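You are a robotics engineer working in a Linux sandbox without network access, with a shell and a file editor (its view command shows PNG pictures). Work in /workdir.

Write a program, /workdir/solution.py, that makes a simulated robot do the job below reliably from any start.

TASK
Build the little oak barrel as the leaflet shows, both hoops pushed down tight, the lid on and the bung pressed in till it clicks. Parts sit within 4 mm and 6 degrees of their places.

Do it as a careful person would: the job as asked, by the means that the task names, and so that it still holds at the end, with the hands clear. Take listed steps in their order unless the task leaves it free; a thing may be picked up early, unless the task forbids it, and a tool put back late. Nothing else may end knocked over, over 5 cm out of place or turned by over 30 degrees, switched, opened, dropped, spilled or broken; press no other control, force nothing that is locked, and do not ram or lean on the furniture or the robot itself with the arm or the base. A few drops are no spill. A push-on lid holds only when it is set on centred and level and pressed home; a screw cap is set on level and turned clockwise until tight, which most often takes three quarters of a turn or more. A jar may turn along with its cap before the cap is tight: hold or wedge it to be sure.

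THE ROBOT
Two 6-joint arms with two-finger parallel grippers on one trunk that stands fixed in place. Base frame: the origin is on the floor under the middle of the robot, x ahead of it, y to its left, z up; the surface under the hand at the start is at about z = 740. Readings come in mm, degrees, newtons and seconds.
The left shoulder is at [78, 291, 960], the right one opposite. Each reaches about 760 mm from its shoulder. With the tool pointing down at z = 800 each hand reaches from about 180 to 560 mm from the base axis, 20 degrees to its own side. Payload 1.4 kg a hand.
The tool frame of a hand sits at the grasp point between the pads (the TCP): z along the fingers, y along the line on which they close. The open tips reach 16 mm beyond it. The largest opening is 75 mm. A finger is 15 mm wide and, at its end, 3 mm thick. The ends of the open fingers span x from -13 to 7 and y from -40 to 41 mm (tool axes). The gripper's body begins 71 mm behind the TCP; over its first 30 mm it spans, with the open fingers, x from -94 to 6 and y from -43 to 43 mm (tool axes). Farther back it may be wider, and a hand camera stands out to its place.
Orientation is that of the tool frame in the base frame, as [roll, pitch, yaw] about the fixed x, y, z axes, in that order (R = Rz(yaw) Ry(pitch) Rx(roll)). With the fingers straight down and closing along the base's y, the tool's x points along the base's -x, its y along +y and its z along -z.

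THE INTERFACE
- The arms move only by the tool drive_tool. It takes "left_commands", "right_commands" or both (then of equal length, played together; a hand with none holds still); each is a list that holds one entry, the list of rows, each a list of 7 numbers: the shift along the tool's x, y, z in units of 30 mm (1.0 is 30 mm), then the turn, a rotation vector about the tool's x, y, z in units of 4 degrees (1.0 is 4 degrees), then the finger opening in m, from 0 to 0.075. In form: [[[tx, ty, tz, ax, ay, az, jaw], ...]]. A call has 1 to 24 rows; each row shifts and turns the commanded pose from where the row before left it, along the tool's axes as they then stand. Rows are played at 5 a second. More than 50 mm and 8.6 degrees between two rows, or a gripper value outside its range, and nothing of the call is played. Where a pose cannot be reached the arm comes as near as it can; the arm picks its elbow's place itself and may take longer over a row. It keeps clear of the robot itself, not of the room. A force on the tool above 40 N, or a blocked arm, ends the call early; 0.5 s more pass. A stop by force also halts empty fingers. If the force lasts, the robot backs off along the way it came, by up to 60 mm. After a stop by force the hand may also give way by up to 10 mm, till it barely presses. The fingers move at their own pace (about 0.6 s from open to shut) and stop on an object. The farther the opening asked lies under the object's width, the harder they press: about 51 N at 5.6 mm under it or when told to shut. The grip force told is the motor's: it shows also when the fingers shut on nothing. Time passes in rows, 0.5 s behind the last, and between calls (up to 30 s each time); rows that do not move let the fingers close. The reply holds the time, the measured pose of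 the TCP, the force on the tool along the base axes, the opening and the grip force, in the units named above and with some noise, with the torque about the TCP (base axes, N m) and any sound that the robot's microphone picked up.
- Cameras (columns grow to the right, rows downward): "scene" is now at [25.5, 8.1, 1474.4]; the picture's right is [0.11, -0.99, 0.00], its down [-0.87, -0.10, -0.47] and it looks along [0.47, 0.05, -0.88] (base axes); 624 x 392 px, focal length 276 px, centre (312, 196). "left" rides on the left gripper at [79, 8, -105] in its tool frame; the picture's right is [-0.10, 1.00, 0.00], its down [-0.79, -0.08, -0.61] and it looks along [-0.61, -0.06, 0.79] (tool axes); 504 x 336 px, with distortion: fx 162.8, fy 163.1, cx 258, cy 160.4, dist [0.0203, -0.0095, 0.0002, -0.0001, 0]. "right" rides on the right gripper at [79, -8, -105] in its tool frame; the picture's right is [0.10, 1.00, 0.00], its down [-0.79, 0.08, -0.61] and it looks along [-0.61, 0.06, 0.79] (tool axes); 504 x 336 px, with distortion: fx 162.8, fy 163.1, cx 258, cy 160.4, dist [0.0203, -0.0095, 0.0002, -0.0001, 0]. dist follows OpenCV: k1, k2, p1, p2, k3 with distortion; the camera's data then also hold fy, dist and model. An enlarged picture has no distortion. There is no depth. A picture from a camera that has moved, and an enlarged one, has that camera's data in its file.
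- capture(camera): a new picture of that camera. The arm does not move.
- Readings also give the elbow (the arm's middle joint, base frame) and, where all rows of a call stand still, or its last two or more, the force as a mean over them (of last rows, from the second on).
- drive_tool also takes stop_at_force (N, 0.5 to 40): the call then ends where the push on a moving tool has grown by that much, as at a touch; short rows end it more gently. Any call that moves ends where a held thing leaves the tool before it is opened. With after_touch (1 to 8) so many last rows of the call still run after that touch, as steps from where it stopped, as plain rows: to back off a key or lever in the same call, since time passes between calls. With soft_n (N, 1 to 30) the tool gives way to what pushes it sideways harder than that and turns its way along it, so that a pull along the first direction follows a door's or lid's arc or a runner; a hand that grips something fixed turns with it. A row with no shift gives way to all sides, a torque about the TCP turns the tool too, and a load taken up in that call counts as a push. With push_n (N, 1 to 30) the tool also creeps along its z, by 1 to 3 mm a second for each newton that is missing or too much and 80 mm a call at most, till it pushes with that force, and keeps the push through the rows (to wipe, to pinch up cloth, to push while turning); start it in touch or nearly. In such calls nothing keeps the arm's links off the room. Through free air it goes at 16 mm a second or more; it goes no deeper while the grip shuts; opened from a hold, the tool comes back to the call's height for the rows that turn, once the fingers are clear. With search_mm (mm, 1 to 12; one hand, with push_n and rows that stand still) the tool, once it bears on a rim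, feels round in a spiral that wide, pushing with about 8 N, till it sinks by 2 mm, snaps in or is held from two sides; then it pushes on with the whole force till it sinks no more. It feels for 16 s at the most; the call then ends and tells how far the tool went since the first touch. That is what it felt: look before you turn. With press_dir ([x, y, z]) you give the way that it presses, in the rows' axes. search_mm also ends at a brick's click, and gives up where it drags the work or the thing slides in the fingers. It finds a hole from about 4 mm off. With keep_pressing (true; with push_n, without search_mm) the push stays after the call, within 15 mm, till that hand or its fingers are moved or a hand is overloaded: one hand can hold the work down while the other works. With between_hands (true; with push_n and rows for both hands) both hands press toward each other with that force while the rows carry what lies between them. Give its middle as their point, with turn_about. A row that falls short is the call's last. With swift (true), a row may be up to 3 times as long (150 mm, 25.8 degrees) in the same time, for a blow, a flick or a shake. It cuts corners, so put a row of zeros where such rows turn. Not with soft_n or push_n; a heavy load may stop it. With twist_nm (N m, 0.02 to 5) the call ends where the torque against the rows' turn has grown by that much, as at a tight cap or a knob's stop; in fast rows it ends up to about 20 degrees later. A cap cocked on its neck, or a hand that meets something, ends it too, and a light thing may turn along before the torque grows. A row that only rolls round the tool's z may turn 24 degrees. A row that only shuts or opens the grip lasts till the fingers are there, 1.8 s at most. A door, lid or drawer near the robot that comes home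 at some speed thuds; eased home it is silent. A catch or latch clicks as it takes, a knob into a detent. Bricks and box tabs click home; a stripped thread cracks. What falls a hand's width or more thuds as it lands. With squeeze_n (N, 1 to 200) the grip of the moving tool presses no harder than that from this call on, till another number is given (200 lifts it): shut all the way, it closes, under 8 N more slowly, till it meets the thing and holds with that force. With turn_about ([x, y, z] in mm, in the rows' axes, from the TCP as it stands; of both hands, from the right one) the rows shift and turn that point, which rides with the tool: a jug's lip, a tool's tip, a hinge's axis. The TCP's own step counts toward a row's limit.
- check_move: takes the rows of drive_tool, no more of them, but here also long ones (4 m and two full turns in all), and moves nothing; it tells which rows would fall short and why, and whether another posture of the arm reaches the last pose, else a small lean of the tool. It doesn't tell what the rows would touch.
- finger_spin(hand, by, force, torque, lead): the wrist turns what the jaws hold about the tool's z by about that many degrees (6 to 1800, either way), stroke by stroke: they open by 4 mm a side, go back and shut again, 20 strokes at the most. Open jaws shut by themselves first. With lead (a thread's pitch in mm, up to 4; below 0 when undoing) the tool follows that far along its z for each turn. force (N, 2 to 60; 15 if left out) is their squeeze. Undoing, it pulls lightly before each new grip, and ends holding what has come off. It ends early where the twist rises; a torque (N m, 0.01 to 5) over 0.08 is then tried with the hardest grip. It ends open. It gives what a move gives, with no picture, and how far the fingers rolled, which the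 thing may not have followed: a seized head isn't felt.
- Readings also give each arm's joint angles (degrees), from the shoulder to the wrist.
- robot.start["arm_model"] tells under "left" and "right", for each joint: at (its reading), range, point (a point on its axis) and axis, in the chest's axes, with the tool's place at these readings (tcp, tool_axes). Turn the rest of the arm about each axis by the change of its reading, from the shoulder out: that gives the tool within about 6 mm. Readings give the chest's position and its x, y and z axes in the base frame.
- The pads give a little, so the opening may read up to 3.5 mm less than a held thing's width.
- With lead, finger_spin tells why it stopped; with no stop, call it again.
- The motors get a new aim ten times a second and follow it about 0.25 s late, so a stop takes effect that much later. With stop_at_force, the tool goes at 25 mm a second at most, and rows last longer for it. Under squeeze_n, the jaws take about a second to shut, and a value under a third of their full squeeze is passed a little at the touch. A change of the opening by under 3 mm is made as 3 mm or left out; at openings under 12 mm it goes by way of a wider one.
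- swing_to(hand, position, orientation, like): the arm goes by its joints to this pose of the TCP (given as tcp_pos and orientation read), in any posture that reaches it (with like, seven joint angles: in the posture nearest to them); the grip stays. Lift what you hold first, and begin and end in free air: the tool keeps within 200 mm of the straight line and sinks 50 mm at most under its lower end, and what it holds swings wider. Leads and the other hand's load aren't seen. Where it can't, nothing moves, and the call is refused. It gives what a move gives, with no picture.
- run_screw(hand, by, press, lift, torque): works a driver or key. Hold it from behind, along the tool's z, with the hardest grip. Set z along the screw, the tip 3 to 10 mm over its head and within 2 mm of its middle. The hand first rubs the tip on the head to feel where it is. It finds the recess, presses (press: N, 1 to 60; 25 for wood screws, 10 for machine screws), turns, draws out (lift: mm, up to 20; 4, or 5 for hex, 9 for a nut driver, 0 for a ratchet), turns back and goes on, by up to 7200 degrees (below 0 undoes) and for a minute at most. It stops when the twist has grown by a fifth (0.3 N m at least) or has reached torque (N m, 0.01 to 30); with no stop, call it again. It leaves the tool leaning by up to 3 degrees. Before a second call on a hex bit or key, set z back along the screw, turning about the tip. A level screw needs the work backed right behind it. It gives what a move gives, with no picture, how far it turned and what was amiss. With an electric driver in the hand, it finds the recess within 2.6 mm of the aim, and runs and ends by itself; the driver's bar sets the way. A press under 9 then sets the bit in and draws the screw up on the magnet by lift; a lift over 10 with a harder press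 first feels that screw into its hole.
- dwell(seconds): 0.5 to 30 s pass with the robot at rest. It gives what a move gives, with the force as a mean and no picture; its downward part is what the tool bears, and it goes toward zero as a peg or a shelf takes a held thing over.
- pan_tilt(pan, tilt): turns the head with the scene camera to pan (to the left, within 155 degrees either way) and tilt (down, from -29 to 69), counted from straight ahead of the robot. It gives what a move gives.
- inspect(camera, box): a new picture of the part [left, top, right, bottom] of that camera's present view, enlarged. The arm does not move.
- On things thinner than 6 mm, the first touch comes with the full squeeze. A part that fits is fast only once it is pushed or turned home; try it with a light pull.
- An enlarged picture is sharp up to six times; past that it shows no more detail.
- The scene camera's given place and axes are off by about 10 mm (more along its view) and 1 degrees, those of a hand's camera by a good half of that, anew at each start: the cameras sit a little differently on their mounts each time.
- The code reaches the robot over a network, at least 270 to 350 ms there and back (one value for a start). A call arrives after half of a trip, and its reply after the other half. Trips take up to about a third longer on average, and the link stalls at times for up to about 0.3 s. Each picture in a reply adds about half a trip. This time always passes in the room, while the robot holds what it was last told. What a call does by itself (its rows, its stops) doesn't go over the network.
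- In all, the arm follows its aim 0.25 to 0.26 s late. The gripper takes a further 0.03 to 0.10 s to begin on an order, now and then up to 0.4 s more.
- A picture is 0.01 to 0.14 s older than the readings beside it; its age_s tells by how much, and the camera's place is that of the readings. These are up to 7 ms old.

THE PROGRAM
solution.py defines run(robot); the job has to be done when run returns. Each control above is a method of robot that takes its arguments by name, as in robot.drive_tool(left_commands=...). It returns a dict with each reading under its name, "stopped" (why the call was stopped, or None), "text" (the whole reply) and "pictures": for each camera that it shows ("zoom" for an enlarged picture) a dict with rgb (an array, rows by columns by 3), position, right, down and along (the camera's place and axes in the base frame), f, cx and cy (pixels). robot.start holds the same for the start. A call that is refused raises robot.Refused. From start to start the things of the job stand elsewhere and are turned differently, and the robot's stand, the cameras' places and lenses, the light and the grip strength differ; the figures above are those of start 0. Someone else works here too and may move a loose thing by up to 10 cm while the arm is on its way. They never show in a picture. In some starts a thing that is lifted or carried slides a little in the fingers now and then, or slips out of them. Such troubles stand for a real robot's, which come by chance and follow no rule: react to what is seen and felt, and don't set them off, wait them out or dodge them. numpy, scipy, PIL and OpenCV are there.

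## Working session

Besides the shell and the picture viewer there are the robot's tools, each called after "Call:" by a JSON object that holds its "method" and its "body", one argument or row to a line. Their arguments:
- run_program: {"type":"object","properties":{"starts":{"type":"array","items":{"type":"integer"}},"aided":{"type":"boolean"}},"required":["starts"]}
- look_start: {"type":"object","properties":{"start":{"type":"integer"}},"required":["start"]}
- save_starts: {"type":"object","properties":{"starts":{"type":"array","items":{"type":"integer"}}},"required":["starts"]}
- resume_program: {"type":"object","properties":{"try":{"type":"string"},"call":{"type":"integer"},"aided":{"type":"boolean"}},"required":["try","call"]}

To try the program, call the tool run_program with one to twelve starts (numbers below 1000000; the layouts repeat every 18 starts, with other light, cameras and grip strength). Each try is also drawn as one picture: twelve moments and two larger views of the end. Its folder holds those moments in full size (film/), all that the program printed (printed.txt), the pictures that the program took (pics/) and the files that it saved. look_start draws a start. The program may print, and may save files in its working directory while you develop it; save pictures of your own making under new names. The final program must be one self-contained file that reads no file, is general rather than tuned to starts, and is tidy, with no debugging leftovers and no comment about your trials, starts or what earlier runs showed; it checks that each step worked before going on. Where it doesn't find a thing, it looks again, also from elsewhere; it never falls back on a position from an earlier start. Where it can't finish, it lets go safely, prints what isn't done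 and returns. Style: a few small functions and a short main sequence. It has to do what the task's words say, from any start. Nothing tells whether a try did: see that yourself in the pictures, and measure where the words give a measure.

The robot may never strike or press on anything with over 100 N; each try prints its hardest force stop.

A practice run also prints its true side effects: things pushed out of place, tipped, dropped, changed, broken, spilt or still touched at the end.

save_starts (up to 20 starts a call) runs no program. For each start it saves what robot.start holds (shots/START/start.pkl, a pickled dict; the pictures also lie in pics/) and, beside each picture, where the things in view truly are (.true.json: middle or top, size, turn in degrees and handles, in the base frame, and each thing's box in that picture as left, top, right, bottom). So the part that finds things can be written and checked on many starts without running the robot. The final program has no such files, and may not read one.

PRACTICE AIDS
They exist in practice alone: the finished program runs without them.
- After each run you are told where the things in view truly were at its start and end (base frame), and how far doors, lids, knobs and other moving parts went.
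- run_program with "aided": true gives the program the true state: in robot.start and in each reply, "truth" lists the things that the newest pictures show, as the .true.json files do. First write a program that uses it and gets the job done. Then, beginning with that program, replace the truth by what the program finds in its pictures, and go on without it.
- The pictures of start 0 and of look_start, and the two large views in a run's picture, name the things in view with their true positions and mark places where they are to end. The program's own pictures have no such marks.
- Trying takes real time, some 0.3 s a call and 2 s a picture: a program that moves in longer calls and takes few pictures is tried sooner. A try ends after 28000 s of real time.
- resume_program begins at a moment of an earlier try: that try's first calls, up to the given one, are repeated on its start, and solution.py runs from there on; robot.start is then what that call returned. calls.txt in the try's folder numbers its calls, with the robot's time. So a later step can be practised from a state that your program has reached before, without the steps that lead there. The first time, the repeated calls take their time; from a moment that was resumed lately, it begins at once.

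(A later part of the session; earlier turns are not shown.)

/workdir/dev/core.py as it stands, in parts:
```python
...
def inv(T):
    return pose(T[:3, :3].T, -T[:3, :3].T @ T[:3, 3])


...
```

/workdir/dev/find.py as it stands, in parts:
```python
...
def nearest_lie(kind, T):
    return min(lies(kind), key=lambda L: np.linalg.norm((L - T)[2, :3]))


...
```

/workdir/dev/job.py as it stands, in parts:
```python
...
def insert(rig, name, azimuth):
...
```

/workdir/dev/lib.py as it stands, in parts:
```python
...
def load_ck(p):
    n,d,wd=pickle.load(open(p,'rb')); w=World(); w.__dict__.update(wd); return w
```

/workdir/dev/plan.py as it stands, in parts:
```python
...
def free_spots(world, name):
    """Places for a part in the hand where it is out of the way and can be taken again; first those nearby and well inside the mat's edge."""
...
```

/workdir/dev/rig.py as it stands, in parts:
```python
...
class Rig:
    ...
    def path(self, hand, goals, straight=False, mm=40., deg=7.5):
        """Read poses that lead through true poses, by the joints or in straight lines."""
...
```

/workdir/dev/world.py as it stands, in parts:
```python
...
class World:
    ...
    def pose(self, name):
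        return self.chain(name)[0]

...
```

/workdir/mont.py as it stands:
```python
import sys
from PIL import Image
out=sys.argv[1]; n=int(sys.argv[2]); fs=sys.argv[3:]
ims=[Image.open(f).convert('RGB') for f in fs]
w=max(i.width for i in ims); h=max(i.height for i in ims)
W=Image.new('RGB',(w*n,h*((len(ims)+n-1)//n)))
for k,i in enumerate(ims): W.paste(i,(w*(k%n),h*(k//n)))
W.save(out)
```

```bash
cd /workdir/dev; sed -n 201,500p job.py
```

```text
        w.turn_over('foot', turn('z', -45 * np.floor(heading(w.pose('foot')[:3, 0]) / 45)))
    fetch(rig, 'foot', goals=[goal])
    put_down(rig, 'foot', goal)


def hand_over(rig, name, wanted):
    """Passes a part to the other hand, which takes it with one of the wanted grips."""
    w, kind, giver, held = rig.world, kind_of(name), rig.world.parent[name], inv(rig.world.local[name])
    taker, (place, grip) = OTHER[giver], meeting(w, name, wanted)
    rig.jaw[taker] = opening(kind, grip)
    rig.go(giver, holding(w, name, place))
    regard(rig, name)
    rig.go(taker, w.pose(name) @ backed(grip, 75))
    rig.look(taker + ' camera', name)
    rig.slide(taker, w.pose(name) @ backed(grip, 38))
    rig.check(taker + ' camera', name)
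    rig.slide(taker, w.pose(name) @ grip, mm=8)
    close_on(rig, taker, name, width(kind, grip))
    w.loosen(name, [1, 1, 1, 1.2, 1.5, 1.5], pivot=apply(grip, (0, 0, 9)))
    rig.grip(giver, opening(kind, held) + 4)
    rig.slide(giver, w.pose(giver) @ shift(z=-50), mm=20)
    rig.look(giver + ' camera', name)
    rig.look(taker + ' camera', name)
    rig.go(giver, rest(giver))


def insert(rig, name, azimuth):
    w, hand = rig.world, rig.world.parent[name]
    camera = hand + ' camera'
    at = lambda out, up, a=azimuth: holding(w, name, w.pose('foot') @ seat(a, out, up))
    rig.go(hand, at(40, 45), [at(70, 60, azimuth + d) for d in (-30, 30, -60, 60)])
    regard_over_barrel(rig, name)
    rig.slide(hand, at(14, 30), mm=10)
    rig.look(camera, 'foot', name)
    rig.slide(hand, at(3.5, 28), mm=5)
    rig.look(camera, 'foot', name)
    rig.slide(hand, at(3.3, 25), at(3, 14), at(1.5, 6), mm=3, stop_at_force=10)
    rig.lower(hand, at(.5, -.5), 8, mm=2)
    rig.grip(hand, 28)
    w.attach(name, 'foot')
    w.loosen('foot', [.5, .5, 0, 0, 0, .3])
    for n in w.on('foot'):
        w.loosen(n, [.5, .5, .3, .7, 1, .7], pivot=HEEL)
    rig.slide(hand, shift(*45 * (w.pose(name) @ turn('y', -13))[:3, 2]) @ w.pose(hand), mm=10)
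    if (rig.look(camera, name, 'foot') or 0) < .4 or not in_place(w, name):
        raise Trouble('the stave does not stand in the groove')
    rig.go(hand, rest(hand))


def stand_stave(rig):
    """Picks a stave up, passes it to the other hand, which takes it by its end, and stands it in the groove."""
    w = rig.world
    loose = lambda hand: [n for n in w.on(None) if n in STAVES and w.pose(n)[1, 3] * SIDE[hand] > 0]
    hand = max(SIDE, key=lambda h: len(loose(h)))
    names = w.held() or sorted(loose(hand), key=lambda n: (w.pose(n)[2, 3] < TABLE + 15, abs(w.pose(n)[1, 3])))
    if not names:
        raise Trouble('a stave is missing')
    name = next((n for n in names if w.parent[n] or choose_grip(w, n, awkward=True)[0] > 6), names[0])
    fetch(rig, name, [hand])
    giver = OTHER[w.parent[name]] if by_end(w, name) else w.parent[name]
    azimuth = next_slot(w, giver, len(loose(giver)) + 1)
    if not by_end(w, name):
        over = w.pose('foot') @ seat(azimuth, 40, 45)
        grip = max((mirrored(face_grip(way), SIDE[giver]) for way in (1, -1)), key=lambda g: margin(OTHER[giver], over @ g))
        if w.local[name][0, 2] > 0:
            w.turn_over(name, turn('x', 180))
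        hand_over(rig, name, [grip])
    insert(rig, name, azimuth)


def bring(rig, name, z, step):
    """Holds a part a little over its place, z above its base and turned by a multiple of step. Returns the hand, and its pose by height."""
    w, base = rig.world, PLACES[name][0]
    place = lambda yaw, up=0: w.pose(base) @ shift(z=z + up) @ turn('z', yaw)
    fetch(rig, name, goals=[place(yaw) for yaw in range(0, 360, 45)])
    hand = w.parent[name]
    if name == 'bung':
        rig.go(hand, down(330, 150 * SIDE[hand], 970))
        regard(rig, name)
        w.turn_over(name, turn('z', heading(inv(w.local[name])[:3, 1]) - 90))
    yaw = max(range(0, 360, step), key=lambda a: room(hand, holding(w, name, place(a)), 30, NOTHING))
    at = lambda up: holding(w, name, place(yaw, up))
    rig.go(hand, at(42))
    regard_over_barrel(rig, name)
    rig.look('scene', base, name)
    rig.slide(hand, at(17), mm=8)
    rig.look(hand + ' camera', name, base)
    return hand, at


def leave(rig, hand, name, spread):
    """Lifts the hand off a part in the barrel, and measures how that sits."""
    w = rig.world
    w.loosen(name, spread)
    rig.slide(hand, shift(z=45) @ w.pose(hand))
    rig.look(hand + ' camera', name)
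    rig.go(hand, rest(hand))
    rig.look('scene', name, 'foot')


def place_hoop(rig, name):
    w = rig.world
    hand, at = bring(rig, name, TOP - (5 if name == 'large hoop' else 2.5), 15)
    rig.slide(hand, at(9), mm=3)
    rig.lower(hand, at(1), 8)
    rig.grip(hand, 12)
    w.put(name, w.pose('foot') @ shift(z=PLACES[name][1] + 1), [0] * 6, 'foot')
    for n in STAVES:
        w.put(n, w.pose('foot') @ seat(slot(w, n), lean=0), [.3, .3, .2, .2, .2, .2], 'foot')
    leave(rig, hand, name, [1, 1, 5, 3, 3, 0])


def press_rim(rig, name, yaw):
    """Presses a hoop toward its level seat with a fingertip of each hand, on opposite sides. Returns whether both bore on it."""
    w, (r, h) = rig.world, RIM[name]
    rig.jaw = {hand: 30 for hand in SIDE}

    def tip(hand, out, up, seated=False):
        T = w.pose('foot') @ shift(z=PLACES[name][1]) if seated else w.pose(name)
        rim = apply(T @ turn('z', yaw - heading(T[:3, 0])), (0, SIDE[hand] * r, h))
        return shift(*rim) @ turn('z', yaw) @ mirrored(shift(0, out, up) @ turn('x', -8) @ turn('y', 180) @ shift(-1, 17.5, -16), SIDE[hand])

    def both(*steps, mm, **options):
        return rig.play({hand: rig.path(hand, [tip(hand, *s) for s in steps], True, mm) for hand in SIDE}, **options)

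    def look():
        for hand in SIDE:
            rig.look(hand + ' camera', name)

    rig.swing(**{hand: route(w, hand, tip(hand, 12, 36), 30) for hand in SIDE})
    both((1.5, 9), mm=10)
    look()
    both((0, 6), mm=2)
    both((-.3, 2), (-.6, -1), (-2.5, -10, True), mm=1.5, stop_at_force=26, settle=3)
    bore = all((w.pose(hand) - tip(hand, 0, -7, True))[2, 3] > 0 > (w.pose(hand) - tip(hand, 0, 1))[2, 3] for hand in SIDE)
    both((2, 6), (12, 36), mm=12)
    w.loosen('foot', [2, 2, 0, 0, 0, 1.5])
    w.loosen(name, [.3, .3, 2, 2, 2, 0])
    look()
    return bore


def press_hoop(rig, name):
    w, good = rig.world, 0
    for k in range(5):
        level = tilt(w.local[name]) < 2.5
        if good >= 2 and level:
            break
        good += press_rim(rig, name, 35 * (-1) ** k if level else np.clip(heading(w.pose(name)[:3, 2]) % 180 - 90, -35, 35))
    rest_hands(rig)
    rig.look('scene', name, 'foot')
    if not good or not in_place(w, name):
        raise Trouble(f'the {name} is not tight')


def place_lid(rig, name):
    hand, at = bring(rig, name, PLACES[name][1], 45)
    rig.slide(hand, at(11), mm=3)
    rig.lower(hand, at(0), 10, mm=2)
    rig.grip(hand, rig.gripped[hand] + 13)
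    rig.world.attach(name, 'foot')
    leave(rig, hand, name, [1, 1, 1.5, 1, 1, 1])


def push(rig, hand, goal):
    """Pushes down past a goal with some 25 N, and eases off. Returns whether a snap was heard, and how far from the goal the hand ended."""
    snap = 'snap' in str(rig.slide(hand, shift(z=-15) @ goal, mm=1.5, stop_at_force=28, settle=3).get('heard'))
    off = (rig.world.pose(hand) - goal)[:3, 3]
    if not rig.reply['stopped']:
        rig.slide(hand, shift(z=off[2] + 14) @ rig.world.pose(hand), mm=5)
    return snap, off


def press_top(rig, name, height, jaw):
    """Presses on the top of a part with both fingertips of one hand. Returns whether a snap was heard."""
    w = rig.world
    top = lambda grip, up: w.pose(name) @ shift(z=height + up) @ grip
    options = [(h, pinch(way, pitch)) for pitch in (0, 12, 24) for h in SIDE for way in (1, -1)]
    hand, grip = max(options, key=lambda o: min(15, *(room(o[0], top(o[1], up), jaw, NOTHING) for up in (0, 45))))
    rig.jaw[hand] = jaw
    rig.go(hand, top(grip, 35))
    rig.look(hand + ' camera', 'lid')
    rig.slide(hand, top(grip, 8), mm=10)
    snap, off = push(rig, hand, top(grip, 0))
    if off[2] < -10:
        w.parent.pop(name)
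        raise Trouble(f'the {name} is not in the barrel')
    w.loosen('lid', [.7, .7, .5, .3, .3, .5])
    leave(rig, hand, name, [.5, .5, 2, 1.5, 1.5, 0])
    return snap


def press_lid(rig, name):
    press_top(rig, name, 29.6, 62)
    if not in_place(rig.world, name):
        raise Trouble('the lid is not home')


def place_bung(rig, name):
    w = rig.world
    hand, at = bring(rig, name, PLACES[name][1], 180)
    rig.slide(hand, at(13), mm=2)
    rig.look(hand + ' camera', name, 'lid')
    rig.lower(hand, at(5.5), 10, mm=1.5)
    snap, off = push(rig, hand, at(0))
    if not snap and np.linalg.norm(off[:2]) > 6:
        rig.slide(hand, shift(z=45) @ w.pose(hand))
        put_aside(rig, name)
        raise Trouble('the bung has missed the hole')
    rig.grip(hand, 42)
    w.put(name, w.pose('lid') @ shift(z=PLACES[name][1]), [0] * 6, 'lid')
    if snap:
        rig.pressed.add(name)
    w.loosen('lid', [1, 1, .5, .3, .3, .5])
    leave(rig, hand, name, [.3, .3, 2, 1, 1, 0])


def press_bung(rig, name):
    if not press_top(rig, name, 30, 8):
        raise Trouble('the bung has not clicked')


FITTING = {'large hoop': (place_hoop, press_hoop), 'small hoop': (place_hoop, press_hoop), 'lid': (place_lid, press_lid), 'bung': (place_bung, press_bung)}


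def undone(rig):
    """What is still to do, in the leaflet's order."""
    w = rig.world
    on_site = w.parent.get('foot', 0) is None and (w.on('foot') or np.linalg.norm(to_vec(inv(SITE) @ w.pose('foot'))[:3]) < 20 and 'foot' in w.lifted)
    return ['foot'] * (not on_site) + ['staves'] * bool(free_slots(w)) + [n for n in FITTING if n not in rig.pressed]


def do_step(rig, step):
    w = rig.world
    blocking = in_the_way(w) if step == 'foot' else []
    if blocking or not all(step.startswith(kind_of(n)) for n in w.held()):
        put_aside(rig, (w.held() + blocking)[0])
    elif step == 'foot':
        set_foot(rig)
    elif step == 'staves':
        stand_stave(rig)
    elif w.parent.get(step) != PLACES[step][0]:
        FITTING[step][0](rig, step)
    else:
        FITTING[step][1](rig, step)
        rig.pressed.add(step)


def let_go(rig, hand):
    """Lowers what a hand holds to the table where there is most room, and leaves it there."""
    w = rig.world
    for name in w.on(hand):
        spots = [(x, y * SIDE[hand]) for x in range(300, 430, 30) for y in range(200, 460, 30)]
        over = down(*max(spots, key=lambda p: distance(np.array([[*p, TABLE, 0]]), all_but(w, [name]))), 930)
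        rig.go(hand, over)
        rig.slide(hand, shift(z=TABLE - w.points(name)[:, 2].min()) @ over, mm=5, stop_at_force=8)
        rig.grip(hand, 75)
        w.parent.pop(name)
        rig.slide(hand, over)


def recover(rig):
    """Draws the hands back, and takes stock."""
    w = rig.world
    for hand in SIDE:
        if w.on(hand) and rig.grip(hand, 0) < .4 * rig.gripped[hand]:
            w.parent.pop(w.on(hand)[0])
        if not w.on(hand) and rig.jaw[hand] < 1:
            rig.grip(hand, min(w.gap[hand] + 16, 75))
    for hand in sorted(SIDE, key=lambda h: len(w.on(h))):
        back = shift(z=60) @ w.pose(hand) if w.on(hand) else w.pose(hand) @ shift(z=-50)
        if margin(hand, w.reading_for(hand, back)) > 0:
            rig.slide(hand, back)
    rest_hands(rig)
    for name in w.held():
        try:
            regard(rig, name)
        except Trouble:
            let_go(rig, w.parent[name])
    survey(rig)


def build(rig):
    """Works through the steps, taking stock after each one that goes wrong, and at the end."""
    failures, shaken = 0, False
    for _ in range(80):
        try:
            if shaken or not undone(rig):
                recover(rig)
            if not undone(rig):
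                break
            do_step(rig, undone(rig)[0])
            failures, shaken = max(failures - 1, 0), False
        except Exception as trouble:
            print(f'Trying again: {trouble}')
            failures, shaken = failures + 1, True
            if failures == 7:
                break
```

```bash
cd /workdir/runs/058_start1011; ls | head -100; cut -c1-220 log.txt | head -150
```

```text
calls.txt
ck_638.pkl
ck_672.pkl
ck_711.pkl
ck_731.pkl
ck_751.pkl
ck_771.pkl
ck_791.pkl
ck_t660.pkl
ck_t688.pkl
ck_t715.pkl
ck_t735.pkl
ck_t755.pkl
ck_t775.pkl
ck_t795.pkl
film
film.png
log.txt
o637.jpg
o641.jpg
o643.jpg
o647.jpg
o649.jpg
o651.jpg
o653.jpg
o658.jpg
o659.jpg
o665.jpg
o671.jpg
o674.jpg
o676.jpg
o677.jpg
o679.jpg
o681.jpg
o688.jpg
o693.jpg
o704.jpg
o707.jpg
o710.jpg
o714.jpg
o724.jpg
o727.jpg
o730.jpg
o734.jpg
o744.jpg
o747.jpg
o750.jpg
o754.jpg
o764.jpg
o767.jpg
o770.jpg
o774.jpg
o784.jpg
o787.jpg
o790.jpg
o794.jpg
pic634.pkl
pic635.pkl
pic636.pkl
pic637.pkl
pic668.pkl
pic669.pkl
pic670.pkl
pic671.pkl
pic677.pkl
pic701.pkl
pic702.pkl
pic703.pkl
pic704.pkl
pic707.pkl
pic710.pkl
pic715.pkl
pic721.pkl
pic722.pkl
pic723.pkl
pic724.pkl
pic727.pkl
pic730.pkl
pic735.pkl
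pic741.pkl
pic742.pkl
pic743.pkl
pic744.pkl
pic747.pkl
pic750.pkl
pic755.pkl
pic761.pkl
pic762.pkl
pic763.pkl
pic764.pkl
pic767.pkl
pic770.pkl
pic775.pkl
pic781.pkl
pic782.pkl
pic783.pkl
pic784.pkl
pic787.pkl
pic790.pkl
pic795.pkl
> survey
< follow_barrel 0.75 [328.9   0.5 739.9   0.1   0.2  22.2]
  [637] scene: 
  [637] scene: 
  [637] scene: foot 48, bung 98
== bung [638] t=1111.1
> place_bung bung
> take bung
< next_grip bung right [-1.  0. -7.] z [-0.  0.  1.] tried 2
  [641] right camera: bung 92
  [643] right camera: bung 94, right 52
    [644] right [ 251.8 -156.6  778.2] short [-0.4  0.8  1.1] F [-2.1, -2.4, 1.2] gap 45.9
    [645] right [ 252.2 -156.6  778.4] short  F [0.9, -0.8, 0.6] gap 21.3
  [647] right camera: bung 73
> hand_over bung
  [649] right camera: bung 69
  [651] left camera: bung 90/5
  [653] left camera: bung 93
    [655] left [ 413.9  -82.6 1014.9] short  F [1.1, 0.6, 0.0] gap 28.5
    [656] right [ 393.6 -121.7 1016.6] short  F [1.0, 1.4, -0.4] gap 50.1
  [658] right camera: bung 77
  [659] left camera: bung 84
> put_aside bung
TROUBLE [660] no room to put the bung aside 
    [661] left [ 414.1  -82.3 1014.6] short  F [0.0, 0.6, -0.3] gap 28.5
  [665] left camera: bung 81
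> survey
< follow_barrel 0.76 [328.7   0.4 740.    0.1   0.4  22.2]
  [671] scene: 
  [671] scene: 
  [671] scene: foot 45
== bung [672] t=1181.8
> place_bung bung
  [674] left camera: bung 82
  [676] left camera: large 55, small 49, lid 96, bung 71
  [677] scene: s3 70, s5 69, large 66, small 72, lid 85
  [679] left camera: large 57, small 43, lid 93, bung 61
  [681] left camera: large 67, small 41, lid 94, bung 61
    [682] left [327.1   7.4 945.6] short [ 0.4 -0.7  3.6] F [-0.7, 2.4, 5.2] gap 28.5
    [683] left [338.2  -9.5 941.6] short [ 12.2 -17.6  18.4] F [-2.1, 3.2, 16.1] gap 28.5
> put_aside bung
> put_down bung [360. 140. 740.]
  [688] left camera: foot 0, bung 4
TROUBLE [688] the bung has slipped 
    [689] left [360.6 147.1 823.9] short  F [-0.5, 0.1, 0.2] gap 28.5
  [693] left camera: bung 28
> let_go left
   !! [696] stopped in row 7 (left hand): touch
    [696] left [293.5 438.9 793. ] short [-6.3 -1.1 14.2] F [-2.7, -2.0, 1.1] gap 28.5
    [697] left [296.4 439.4 793. ] short  F [0.6, 0.6, 0.8] gap 75.0
> survey
< follow_barrel 0.64 [329.7  -0.7 740.    0.2   0.4  22.5]
  [704] scene: 
  [704] scene: 
  [704] scene: foot 51
< find scene bung 0.55 NOT FOUND
  [707] left camera: s5 76, s6 92, s7 86, foot 30, s2 42, large 82, small 59, lid 5, left 96
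< find left camera bung 0.55 NOT FOUND
  [710] right camera: s0 96, s1 33, s3 77, foot 52, large 68, small 75, lid 8, right 95
< find right camera bung 0.70 None [277.5 505.8 754. ] x [-0.  -0.1 -1. ] z [-0.  -1.   0.1]
== bung [711] t=1263.7
> place_bung bung
> take bung
< next_grip bung left [-9. -1. 15.] z [ 1. -0. -0.] tried 1
  [714] left camera: bung 5
< find left camera bung 0.55 NOT FOUND
TROUBLE [715] the bung is not where it was 
> survey
< follow_barrel 0.64 [329.3  -0.2 740.    0.4   0.5  22.3]
  [724] scene: 
  [724] scene: 
  [724] scene: foot 47
< find scene bung 0.55 NOT FOUND
  [727] left camera: s5 67, s6 71, s7 100, foot 47, s2 32, large 76, small 69, lid 9, left 99
< find left camera bung 0.55 NOT FOUND
  [730] right camera: s0 96, s1 21, s3 78, foot 61, large 72, small 77, lid 6, right 96
< find right camera bung 0.72 None [265.6 497.8 754. ] x [ 0. -0. -1.] z [ 0.7 -0.7  0.1]
== bung [731] t=1302.2
> place_bung bung
> take bung
< next_grip bung left [-9. -1. 15.] z [ 1. -0. -0.] tried 2
  [734] left camera: bung 5
< find left camera bung 0.55 NOT FOUND
TROUBLE [735] the bung is not where it was 
> survey
< follow_barrel 0.65 [329.1   0.1 740.    0.5   0.5  22.2]
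  [744] scene: 
  [744] scene: 
  [744] scene: foot 49
< find scene bung 0.55 NOT FOUND
  [747] left camera: s5 75, s6 92, s7 98, foot 48, s2 28, large 75, small 61, lid 10, left 100
< find left camera bung 0.55 NOT FOUND
  [750] right camera: s0 91, s1 24, s3 71, foot 63, large 72, small 77, lid 8, right 95
< find right camera bung 0.67 None [266.4 498.9 754. ] x [ 0. -0. -1.] z [ 0.7 -0.7  0.1]
== bung [751] t=1341.1
> place_bung bung
> take bung
< next_grip bung left [-9.   0.   2.6] z [ 1. -0.  0.] tried 3
  [754] left camera: bung 2
< find left camera bung 0.55 NOT FOUND
TROUBLE [755] the bung is not where it was 
> survey
< follow_barrel 0.65 [329.1   0.3 740.1   0.6   0.6  22.3]
  [764] scene: 
  [764] scene: 
  [764] scene: foot 46
< find scene bung 0.55 NOT FOUND
  [767] left camera: s5 76, s6 81, s7 96, foot 41, s2 41, large 69, small 68, lid 8, left 99
< find left camera bung 0.55 NOT FOUND
  [770] right camera: s0 90, s1 21, s3 74, foot 48, large 68, small 75, lid 7, right 95
< find right camera bung 0.72 None [265.6 497.1 754. ] x [ 0. -0. -1.] z [ 0.7 -0.7  0.1]
== bung [771] t=1384.1
> place_bung bung
> take bung
< next_grip bung left [-9. -1. 15.] z [ 1. -0. -0.] tried 4
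  [774] left camera: bung 3
< find left camera bung 0.55 NOT FOUND
TROUBLE [775] the bung is not where it was 
> survey
< follow_barrel 0.62 [328.9   0.5 740.2   0.7   0.6  22.1]
  [784] scene: 
  [784] scene: 
  [784] scene: foot 46
< find scene bung 0.55 NOT FOUND
  [787] left camera: s5 71, s7 100, foot 46, s2 35, large 69, small 61, lid 7, left 99
< find left camera bung 0.55 NOT FOUND
  [790] right camera: s0 88, s1 26, s3 82, foot 59, large 70, small 74, lid 8, right 95
< find right camera bung 0.70 None [325.9 432.8 754. ] x [-0.  0. -1.] z [-0.7  0.7  0.1]
== bung [791] t=1422.3
> place_bung bung
> take bung
< next_grip bung left [-9.  1. 15.] z [ 1. -0. -0.] tried 5
  [794] left camera: bung 12
< find left camera bung 0.55 NOT FOUND
TROUBLE [795] the bung is not where it was 
```

View /workdir/runs/058_start1011/film.png

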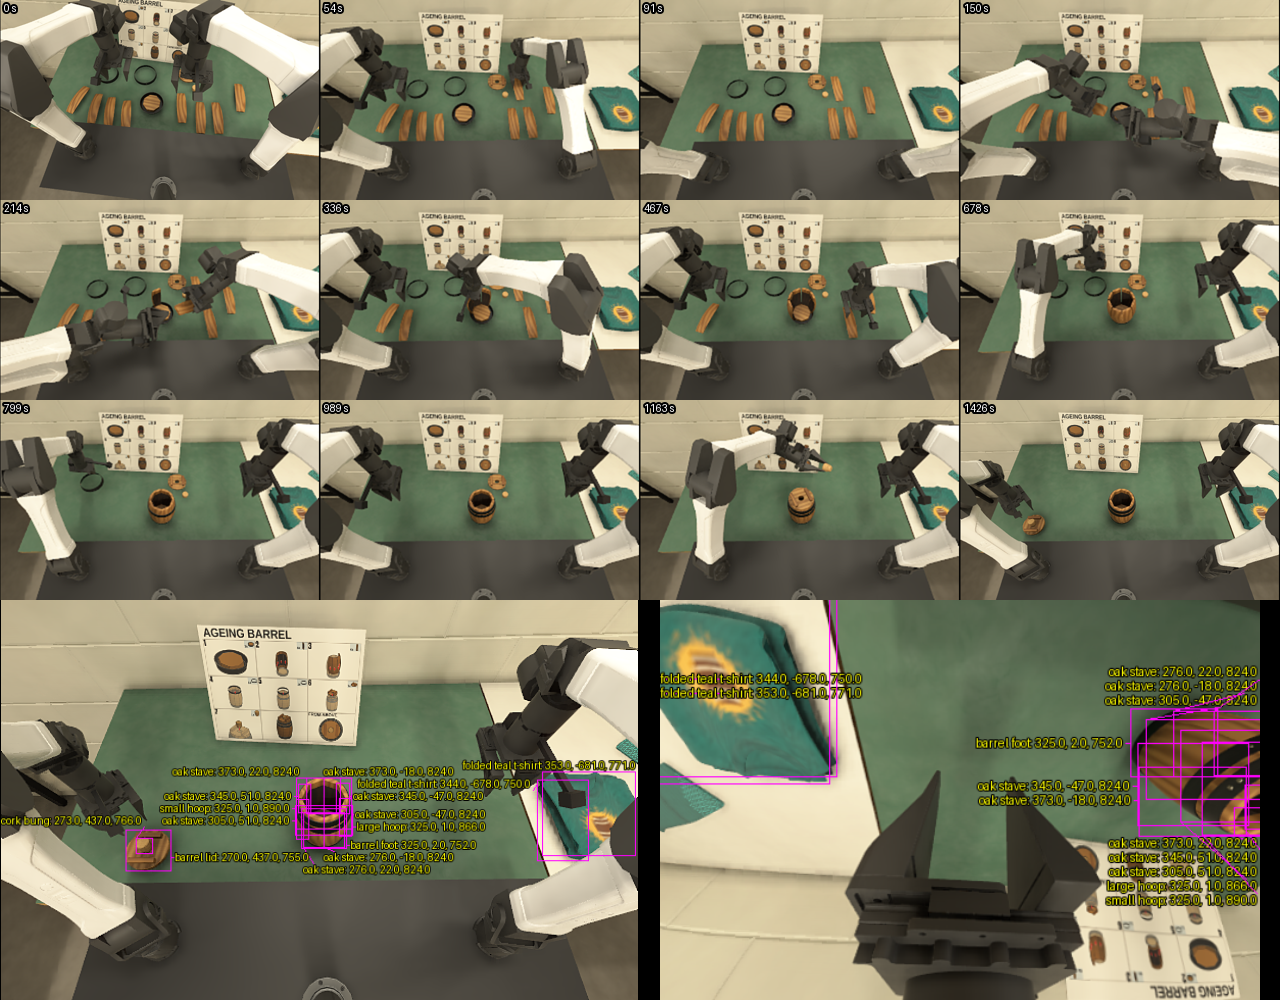

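```bash
cd /workdir/runs/058_start1011; python3 /workdir/mont.py /tmp/m.png 3 o653.jpg o659.jpg o674.jpg o676.jpg o679.jpg o681.jpg o688.jpg o693.jpg o677.jpg; sed -n 675,690p calls.txt | cut -c1-300
```

```text
675 1190.5 s drive_tool
676 1190.9 s inspect
677 1191.8 s inspect
678 1193.7 s drive_tool
679 1194.1 s inspect
680 1196.4 s drive_tool
681 1196.9 s inspect
682 1199.5 s drive_tool
683 1204.1 s drive_tool
684 1206.0 s drive_tool
685 1207.7 s drive_tool
686 1208.5 s check_move
687 1211.6 s drive_tool
688 1212.1 s inspect
689 1214.2 s drive_tool
690 1216.0 s drive_tool
```

View /tmp/m.png

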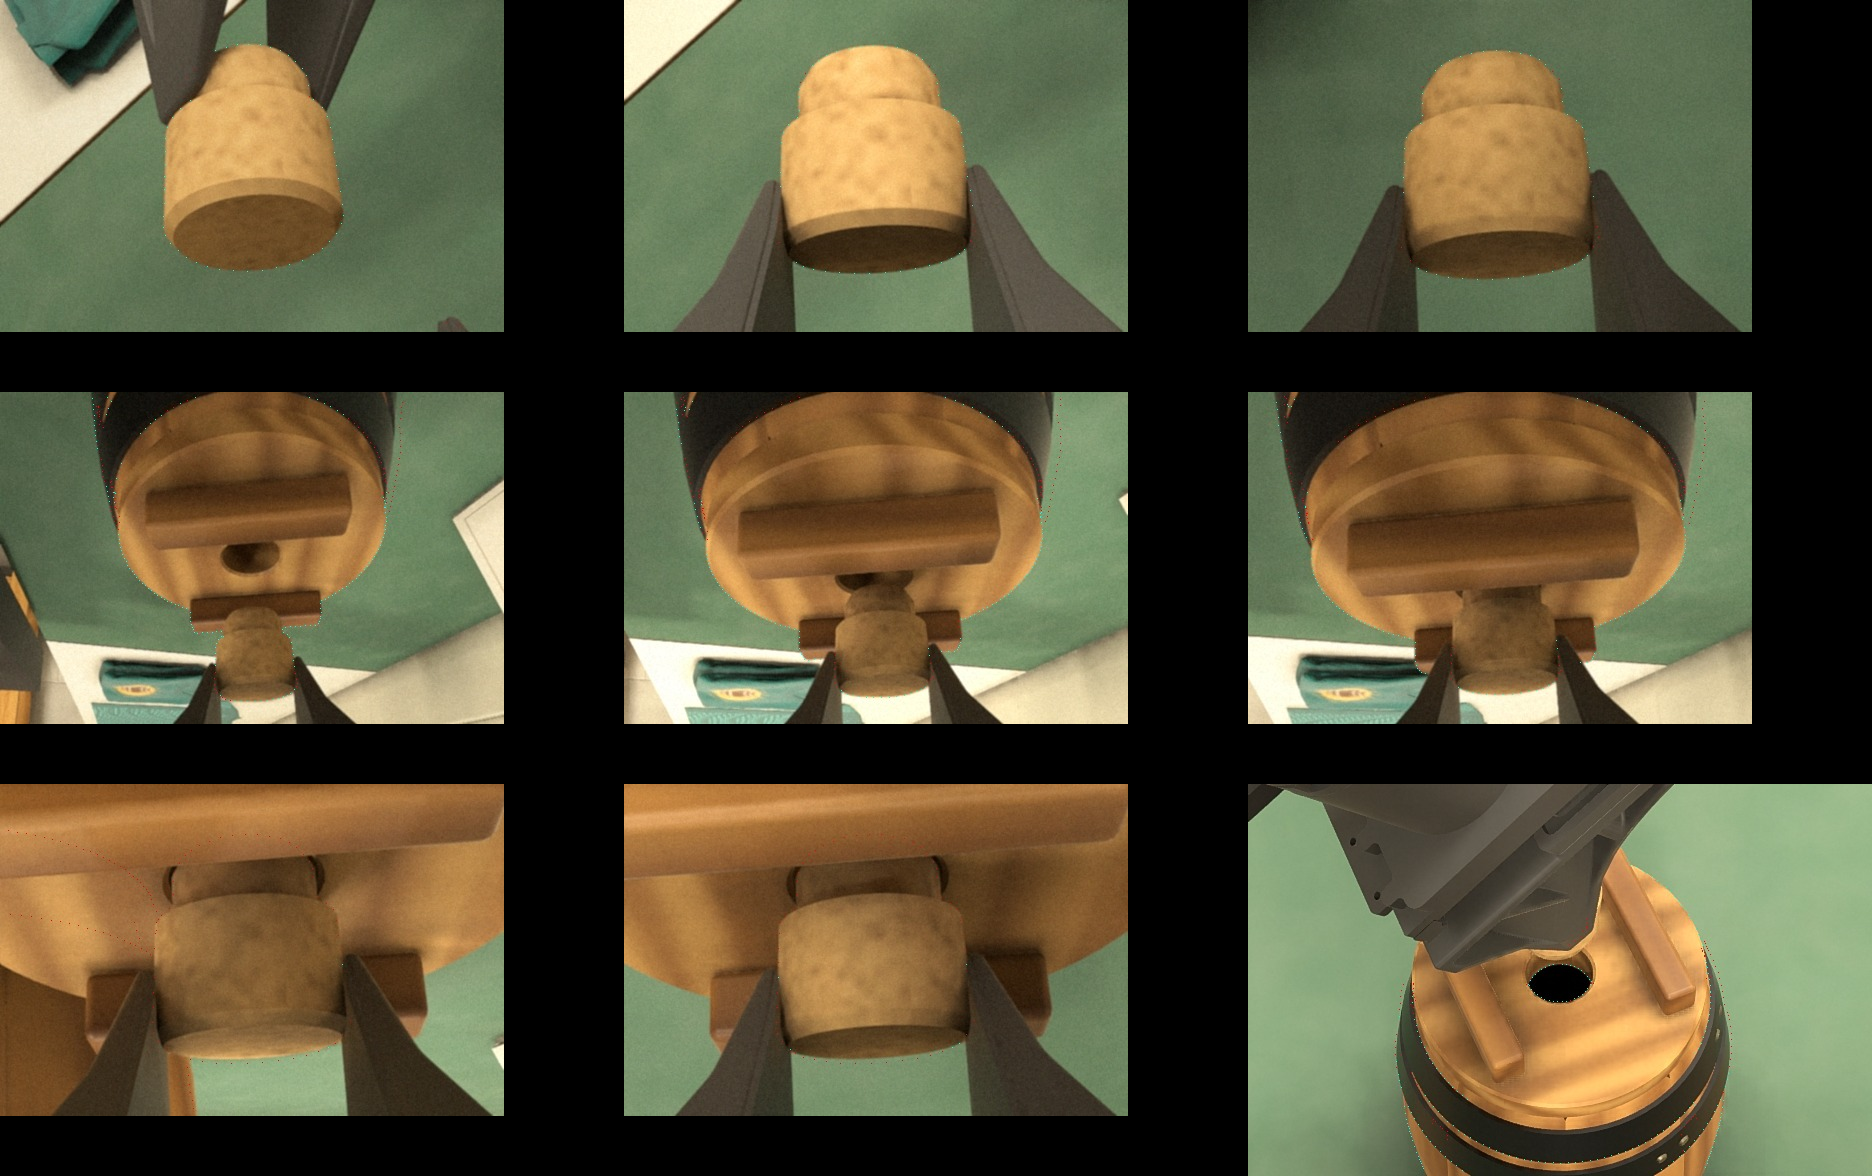

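```bash
cd /workdir/runs; for f in 034_*/log.txt 044_*/log.txt 048_*/log.txt 052_*/log.txt; do awk -v f=$f '/^> place_bung/{on=1} on&&/next_grip bung/{g=$0} on&&/short/{l[n++]=$0} on&&/snap/{s=1} END{}  on&&/short \[/{a=b;b=$0} /^> press_bung|^> survey/{if(on){print f, substr(g,17,45), "|", substr(b,5,110); on=0}}' $f; done | cut -c1-200; sed -n 1,184p ../dev/dbg.py | grep -n "short" 
```

```text
034_start18/log.txt  | [470] right [331.4  -2.7 932.4] short [-0.2 -1.  10.9] F [-1.9, -2.2, 25.3] gap 29.0
034_start19/log.txt  | [492] right [325.6  -0.6 929. ] short [-0.4 -1.3 10. ] F [-1.3, -1.3, 25.6] gap 29.0
034_start20/log.txt  | [444] right [330.7  -5.7 930. ] short [-0.1 -2.1  9.6] F [-1.5, -2.0, 25.9] gap 29.3
034_start21/log.txt  | [457] right [330.2  -5.5 931.6] short [-0.  -1.8 11.3] F [-1.3, -3.0, 25.1] gap 28.9
034_start22/log.txt  | [462] right [325.5   0.5 931.9] short [ 1.3 -2.4 11.1] F [-5.2, 0.5, 23.8] gap 29.2
034_start23/log.txt  | [468] right [327.4   0.  930.8] short [-0.6 -1.3 10.2] F [-1.7, -1.4, 26.2] gap 29.1
034_start24/log.txt  | [513] right [327.2  -3.8 930.5] short [-0.1 -0.1  9.2] F [-1.5, -2.4, 24.2] gap 29.1
034_start25/log.txt  | [469] left [323.9   3.6 931.1] short [-0.9 -0.4  8.2] F [-1.9, 2.5, 24.6] gap 29.2
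034_start26/log.txt  | [484] right [328.1  -1.2 929.9] short [ 3.  -2.  10.8] F [-5.6, 0.2, 24.6] gap 29.0
034_start27/log.txt  | [507] right [326.4  -3.3 931.1] short [-1.  -1.2 10.9] F [-1.5, -0.2, 24.4] gap 29.2
034_start28/log.txt  | [528] right [328.   -5.9 930.3] short [ 0.2 -1.5 10.3] F [-2.3, -2.1, 24.5] gap 28.9
034_start29/log.txt  | [489] right [328.1  -4.3 932.1] short [-1.2 -1.5 10.8] F [-1.0, -1.6, 24.0] gap 29.0
044_start30/log.txt  right [ 0.  -3.3 34.1] z [-0.   0.3 -1. ] tr | [493] right [331.4  -3.4 930.8] short [-0.5 -1.3 10.5] F [-0.7, -1.7, 25.6] gap 29.0
044_start31/log.txt  right [ 0.  -3.3 34.1] z [-0.   0.3 -1. ] tr | [478] right [321.9  -2.3 931.4] short [-2.2 -1.  10.3] F [-0.4, -2.2, 25.2] gap 29.2
044_start32/log.txt  right [ 0.  -3.3 34.1] z [-0.   0.3 -1. ] tr | [492] right [324.6  -0.7 930.4] short [-0.  -1.1 10.3] F [-0.7, -1.1, 25.1] gap 29.2
044_start34/log.txt  right [ 0.   3.3 34.1] z [-0.  -0.3 -1. ] tr | [488] right [327.6  -3.3 930. ] short [-1.2 -0.5  9.7] F [-1.8, -3.3, 25.6] gap 29.0
044_start35/log.txt  right [-4.9  1.6 34.1] z [ 0.4 -0.1 -0.9] tr | [523] right [326.6  -1.2 931.2] short [-1.4  2.4 11.2] F [-0.1, -5.6, 24.0] gap 29.2
044_start36/log.txt  right [ 0.   3.3 34.1] z [-0.  -0.3 -1. ] tr | [501] right [329.7  -2.4 931.8] short [ 0.1 -0.1 10.9] F [-2.5, -2.5, 24.4] gap 28.9
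044_start38/log.txt  right [ 0.   3.3 34.1] z [-0.  -0.3 -1. ] tr | [500] right [330.3  -3.  931.5] short [-1.5 -0.3 10.9] F [-0.9, -3.4, 25.4] gap 29.0
044_start39/log.txt  right [-3.1 -1.  34.1] z [ 0.2  0.1 -1. ] tr | [474] right [328.1  -3.6 932. ] short [-1.9 -1.4  9.6] F [-0.5, -2.0, 26.8] gap 28.8
044_start40/log.txt  right [-4.1  3.  34.1] z [ 0.4 -0.3 -0.9] tr | [511] right [326.4  -0.3 930.9] short [ 3.  -1.6 10.7] F [-5.2, -0.3, 23.4] gap 29.0
044_start41/log.txt  right [ 0.   3.3 34.1] z [-0.  -0.3 -1. ] tr | [478] right [326.4  -0.3 929.8] short [-1.3 -1.   9.2] F [-2.2, -2.6, 25.5] gap 29.2
048_start42/log.txt  right [ 0.   3.3 34.1] z [-0.  -0.3 -1. ] tr | 
048_start42/log.txt  right [ 0.   3.3 34.1] z [-0.  -0.3 -1. ] tr | [503] right [344.  -11.9 931.2] short [-1.2 -0.5 10.1] F [-2.8, -2.1, 24.4] gap 29.1
048_start44/log.txt  right [-3.   4.1 34.1] z [ 0.3 -0.4 -0.9] tr | [487] right [323.   -1.2 933.4] short [ 1.8 -1.2 12.4] F [-5.9, 0.1, 23.6] gap 29.2
048_start45/log.txt  right [-1.9  2.7 34.1] z [ 0.2 -0.2 -1. ] tr | [512] right [324.9   0.9 930.8] short [-2.  -0.9 10.9] F [-1.2, -1.4, 25.1] gap 29.1
048_start46/log.txt  right [ 0.  -3.3 34.1] z [-0.   0.3 -1. ] tr | [531] right [328.   -3.5 931.9] short [-1.4 -0.9 10.2] F [-1.5, -2.3, 24.9] gap 28.9
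048_start47/log.txt  right [ 0.  -3.3 34.1] z [-0.   0.3 -1. ] tr | [564] right [328.8  -5.2 930.5] short [-0.5 -0.8 10.5] F [-2.4, -2.2, 24.9] gap 29.0
048_start48/log.txt  right [ 0.  -3.3 34.1] z [-0.   0.3 -1. ] tr | [469] right [328.   -4.8 931. ] short [-1.7 -0.7  9.9] F [-1.2, -2.0, 24.6] gap 29.1
048_start49/log.txt  right [ 0.   3.3 34.1] z [-0.  -0.3 -1. ] tr | [477] right [326.2   0.4 933.7] short [-0.4 -1.4 11.5] F [-2.1, -1.5, 23.2] gap 29.1
048_start51/log.txt  right [ 0.   3.3 34.1] z [-0.  -0.3 -1. ] tr | [468] right [329.6  -3.5 931.6] short [-0.3 -0.9 10.4] F [-1.9, -2.1, 25.3] gap 29.0
048_start52/log.txt  right [ 0.   3.3 34.1] z [-0.  -0.3 -1. ] tr | [586] right [328.   -4.9 932.8] short [-0.3 -1.4 10.8] F [-1.0, -2.3, 24.8] gap 28.9
048_start55/log.txt  right [-2.7  1.9 34.1] z [ 0.2 -0.2 -1. ] tr | [477] right [325.5   1.  934.3] short [-0.1 -0.9 11.6] F [-0.9, 0.0, 24.1] gap 29.0
052_start1001/log.txt  right [ 0.  -3.3 34.1] z [-0.   0.3 -1. ] tr | [669] right [327.3  -2.3 932.6] short [-0.4 -0.3 11.4] F [-1.9, -3.7, 25.2] gap 29.2
052_start1004/log.txt  right [ 0.  -3.3 34.1] z [-0.   0.3 -1. ] tr | [639] right [326.1  -0.3 932.3] short [-0.8 -1.5 10.8] F [-2.6, -0.8, 24.4] gap 29.0
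052_start1006/log.txt  right [ 0.   3.3 34.1] z [-0.  -0.3 -1. ] tr | [796] right [325.4  -6.6 929.8] short [-1.  -0.6 10.9] F [-1.8, -2.2, 24.8] gap 29.0
052_start1007/log.txt  right [-4.9  1.6 34.1] z [ 0.4 -0.1 -0.9] tr | [551] right [327.9  -2.1 931.4] short [-1.5  3.1 10.4] F [0.4, -6.1, 24.4] gap 29.0
052_start1010/log.txt  right [ 0.   3.3 34.1] z [-0.  -0.3 -1. ] tr | [636] right [ 299.5 -543.2  773.1] short [ 0.5 -2.  -1.5] F [0.4, 0.0, 1.2] gap 53.4
052_start1010/log.txt  right [-9.  1. 15.] z [ 1. -0. -0.] tried 1 | [686] left [326.9   2.2 931.8] short [ 0.2  0.7 10.5] F [-2.1, 2.2, 23.9] gap 28.8
052_start1011/log.txt  right [ 1.  -3.1 34.1] z [-0.1  0.2 -1. ] tr | [605] right [ 432.6 -130.6  775.6] short [0.8 0.4 0.8] F [0.0, 0.4, 1.0] gap 53.4
052_start1011/log.txt  right [ 0.  -3.3 34.1] z [-0.   0.3 -1. ] tr | [605] right [ 432.6 -130.6  775.6] short [0.8 0.4 0.8] F [0.0, 0.4, 1.0] gap 53.4
052_start1011/log.txt  right [-1.  0. -7.] z [-0.  0.  1.] tried 2 | [671] left [336.2  -7.1 937.9] short [  9.7 -14.8  16.6] F [-4.1, 5.1, 17.2] gap 29.1
052_start1013/log.txt  right [ 0.   3.3 34.1] z [-0.  -0.3 -1. ] tr | 
052_start1013/log.txt  right [-1.   3.1 34.1] z [ 0.1 -0.2 -1. ] tr | [557] right [326.5   0.8 931.6] short [-1.1 -1.7 11.4] F [-0.7, -1.2, 25.5] gap 29.0
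148:            log(f'    [{self.robot.n}] {h} {self.world.pose(h)[:3, 3]} short {err} F {out[h + "_force"]} gap {out[h + "_finger_gap"]}')
```

```bash
cd /workdir/dev; cat lib.py ed.py; cat > /tmp/a.py <<'E'
import sys; sys.path.insert(0,'/workdir/dev')
from lib import *
w = load_ck('/workdir/runs/058_start1011/ck_672.pkl')
w = w[0] if isinstance(w, tuple) else w
name='bung'
T, hand, grip = w.pose(name), w.parent[name], inv(w.local[name])
print(T.round(2), grip.round(2), nearest_lie('bung', T))
print(len(list(free_spots(w, name))))
E
python3 /tmp/a.py
```

```text
import pickle, json, glob, time
for f in 'core vis parts world find plan'.split():
    exec(open(f'/workdir/dev/{f}.py').read())
def load_survey(p):
    wd, vs = pickle.load(open(p,'rb'))
    w = World(); w.__dict__.update(wd)
    views=[]
    for d in vs:
        views.append(View(dict(rgb=d['rgb'], f=d['f'], cx=d['centre'][0]+.5, cy=d['centre'][1]+.5)))
    return w, views
def truth(n):
    out={}
    for f in glob.glob(f'/workdir/shots/{n}/pics/*.true.json'):
        for t in json.load(open(f))['things']:
            out[(t['name'],)+tuple(t['centre'])]=t
    return list(out.values())
def overlay(w, view, camera, names, scale=1):
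    E,owner,_=w.measure(view,camera,names)
    im=cv2.resize(view.rgb,None,fx=scale,fy=scale,interpolation=cv2.INTER_CUBIC)
    if len(E):
        d=match(view,E,3)
        for (u,v),k in zip(E[:,4:6],d):
            cv2.circle(im,(int((u+.5)*scale),int((v+.5)*scale)),0 if scale==1 else 1,(0,255,255) if abs(k)<1.2 else (255,0,0),-1)
    return im
def save(p, im): cv2.imwrite(p, np.ascontiguousarray(im[...,::-1]))
np.set_printoptions(precision=2, suppress=True, linewidth=170)
def load_see(p):
    wd,pic,cam,sought=pickle.load(open(p,'rb'))
    w=World(); w.__dict__.update(wd)
    return w,View(pic,pic['cast'] if 'cast' in pic else colour_cast(pic['rgb']) if cam=='scene' else 0),cam,sought
def load_ck(p):
    n,d,wd=pickle.load(open(p,'rb')); w=World(); w.__dict__.update(wd); return w
import re
def sub(f, a, b, n=1):
    s=open(f).read()
    assert s.count(a)>=1, (f,a)
    open(f,'w').write(s.replace(a,b) if n==0 else s.replace(a,b,n))
def cut(f, name, new):
    s=open(f).read()
    i=s.index(f'\ndef {name}(')+1
    m=re.search(r'\n\n\n(?=\S)', s[i:])
    j=i+m.start()+1 if m else len(s)
    if new.strip():
        open(f,'w').write(s[:i]+new.strip('\n')+'\n'+s[j:])
    else:
        open(f,'w').write(s[:i]+s[j+2:])
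[[ -0.61  -0.45   0.65 292.68]
 [  0.59  -0.81  -0.01 340.38]
 [  0.53   0.38   0.76 927.15]
 [  0.     0.     0.     1.  ]] [[ 0.62  0.59 -0.52  6.27]
 [ 0.45 -0.81 -0.37  4.45]
 [-0.64 -0.01 -0.77 34.92]
 [ 0.    0.    0.    1.  ]] [[1. 0. 0. 0.]
 [0. 1. 0. 0.]
 [0. 0. 1. 0.]
 [0. 0. 0. 1.]]
3109
```

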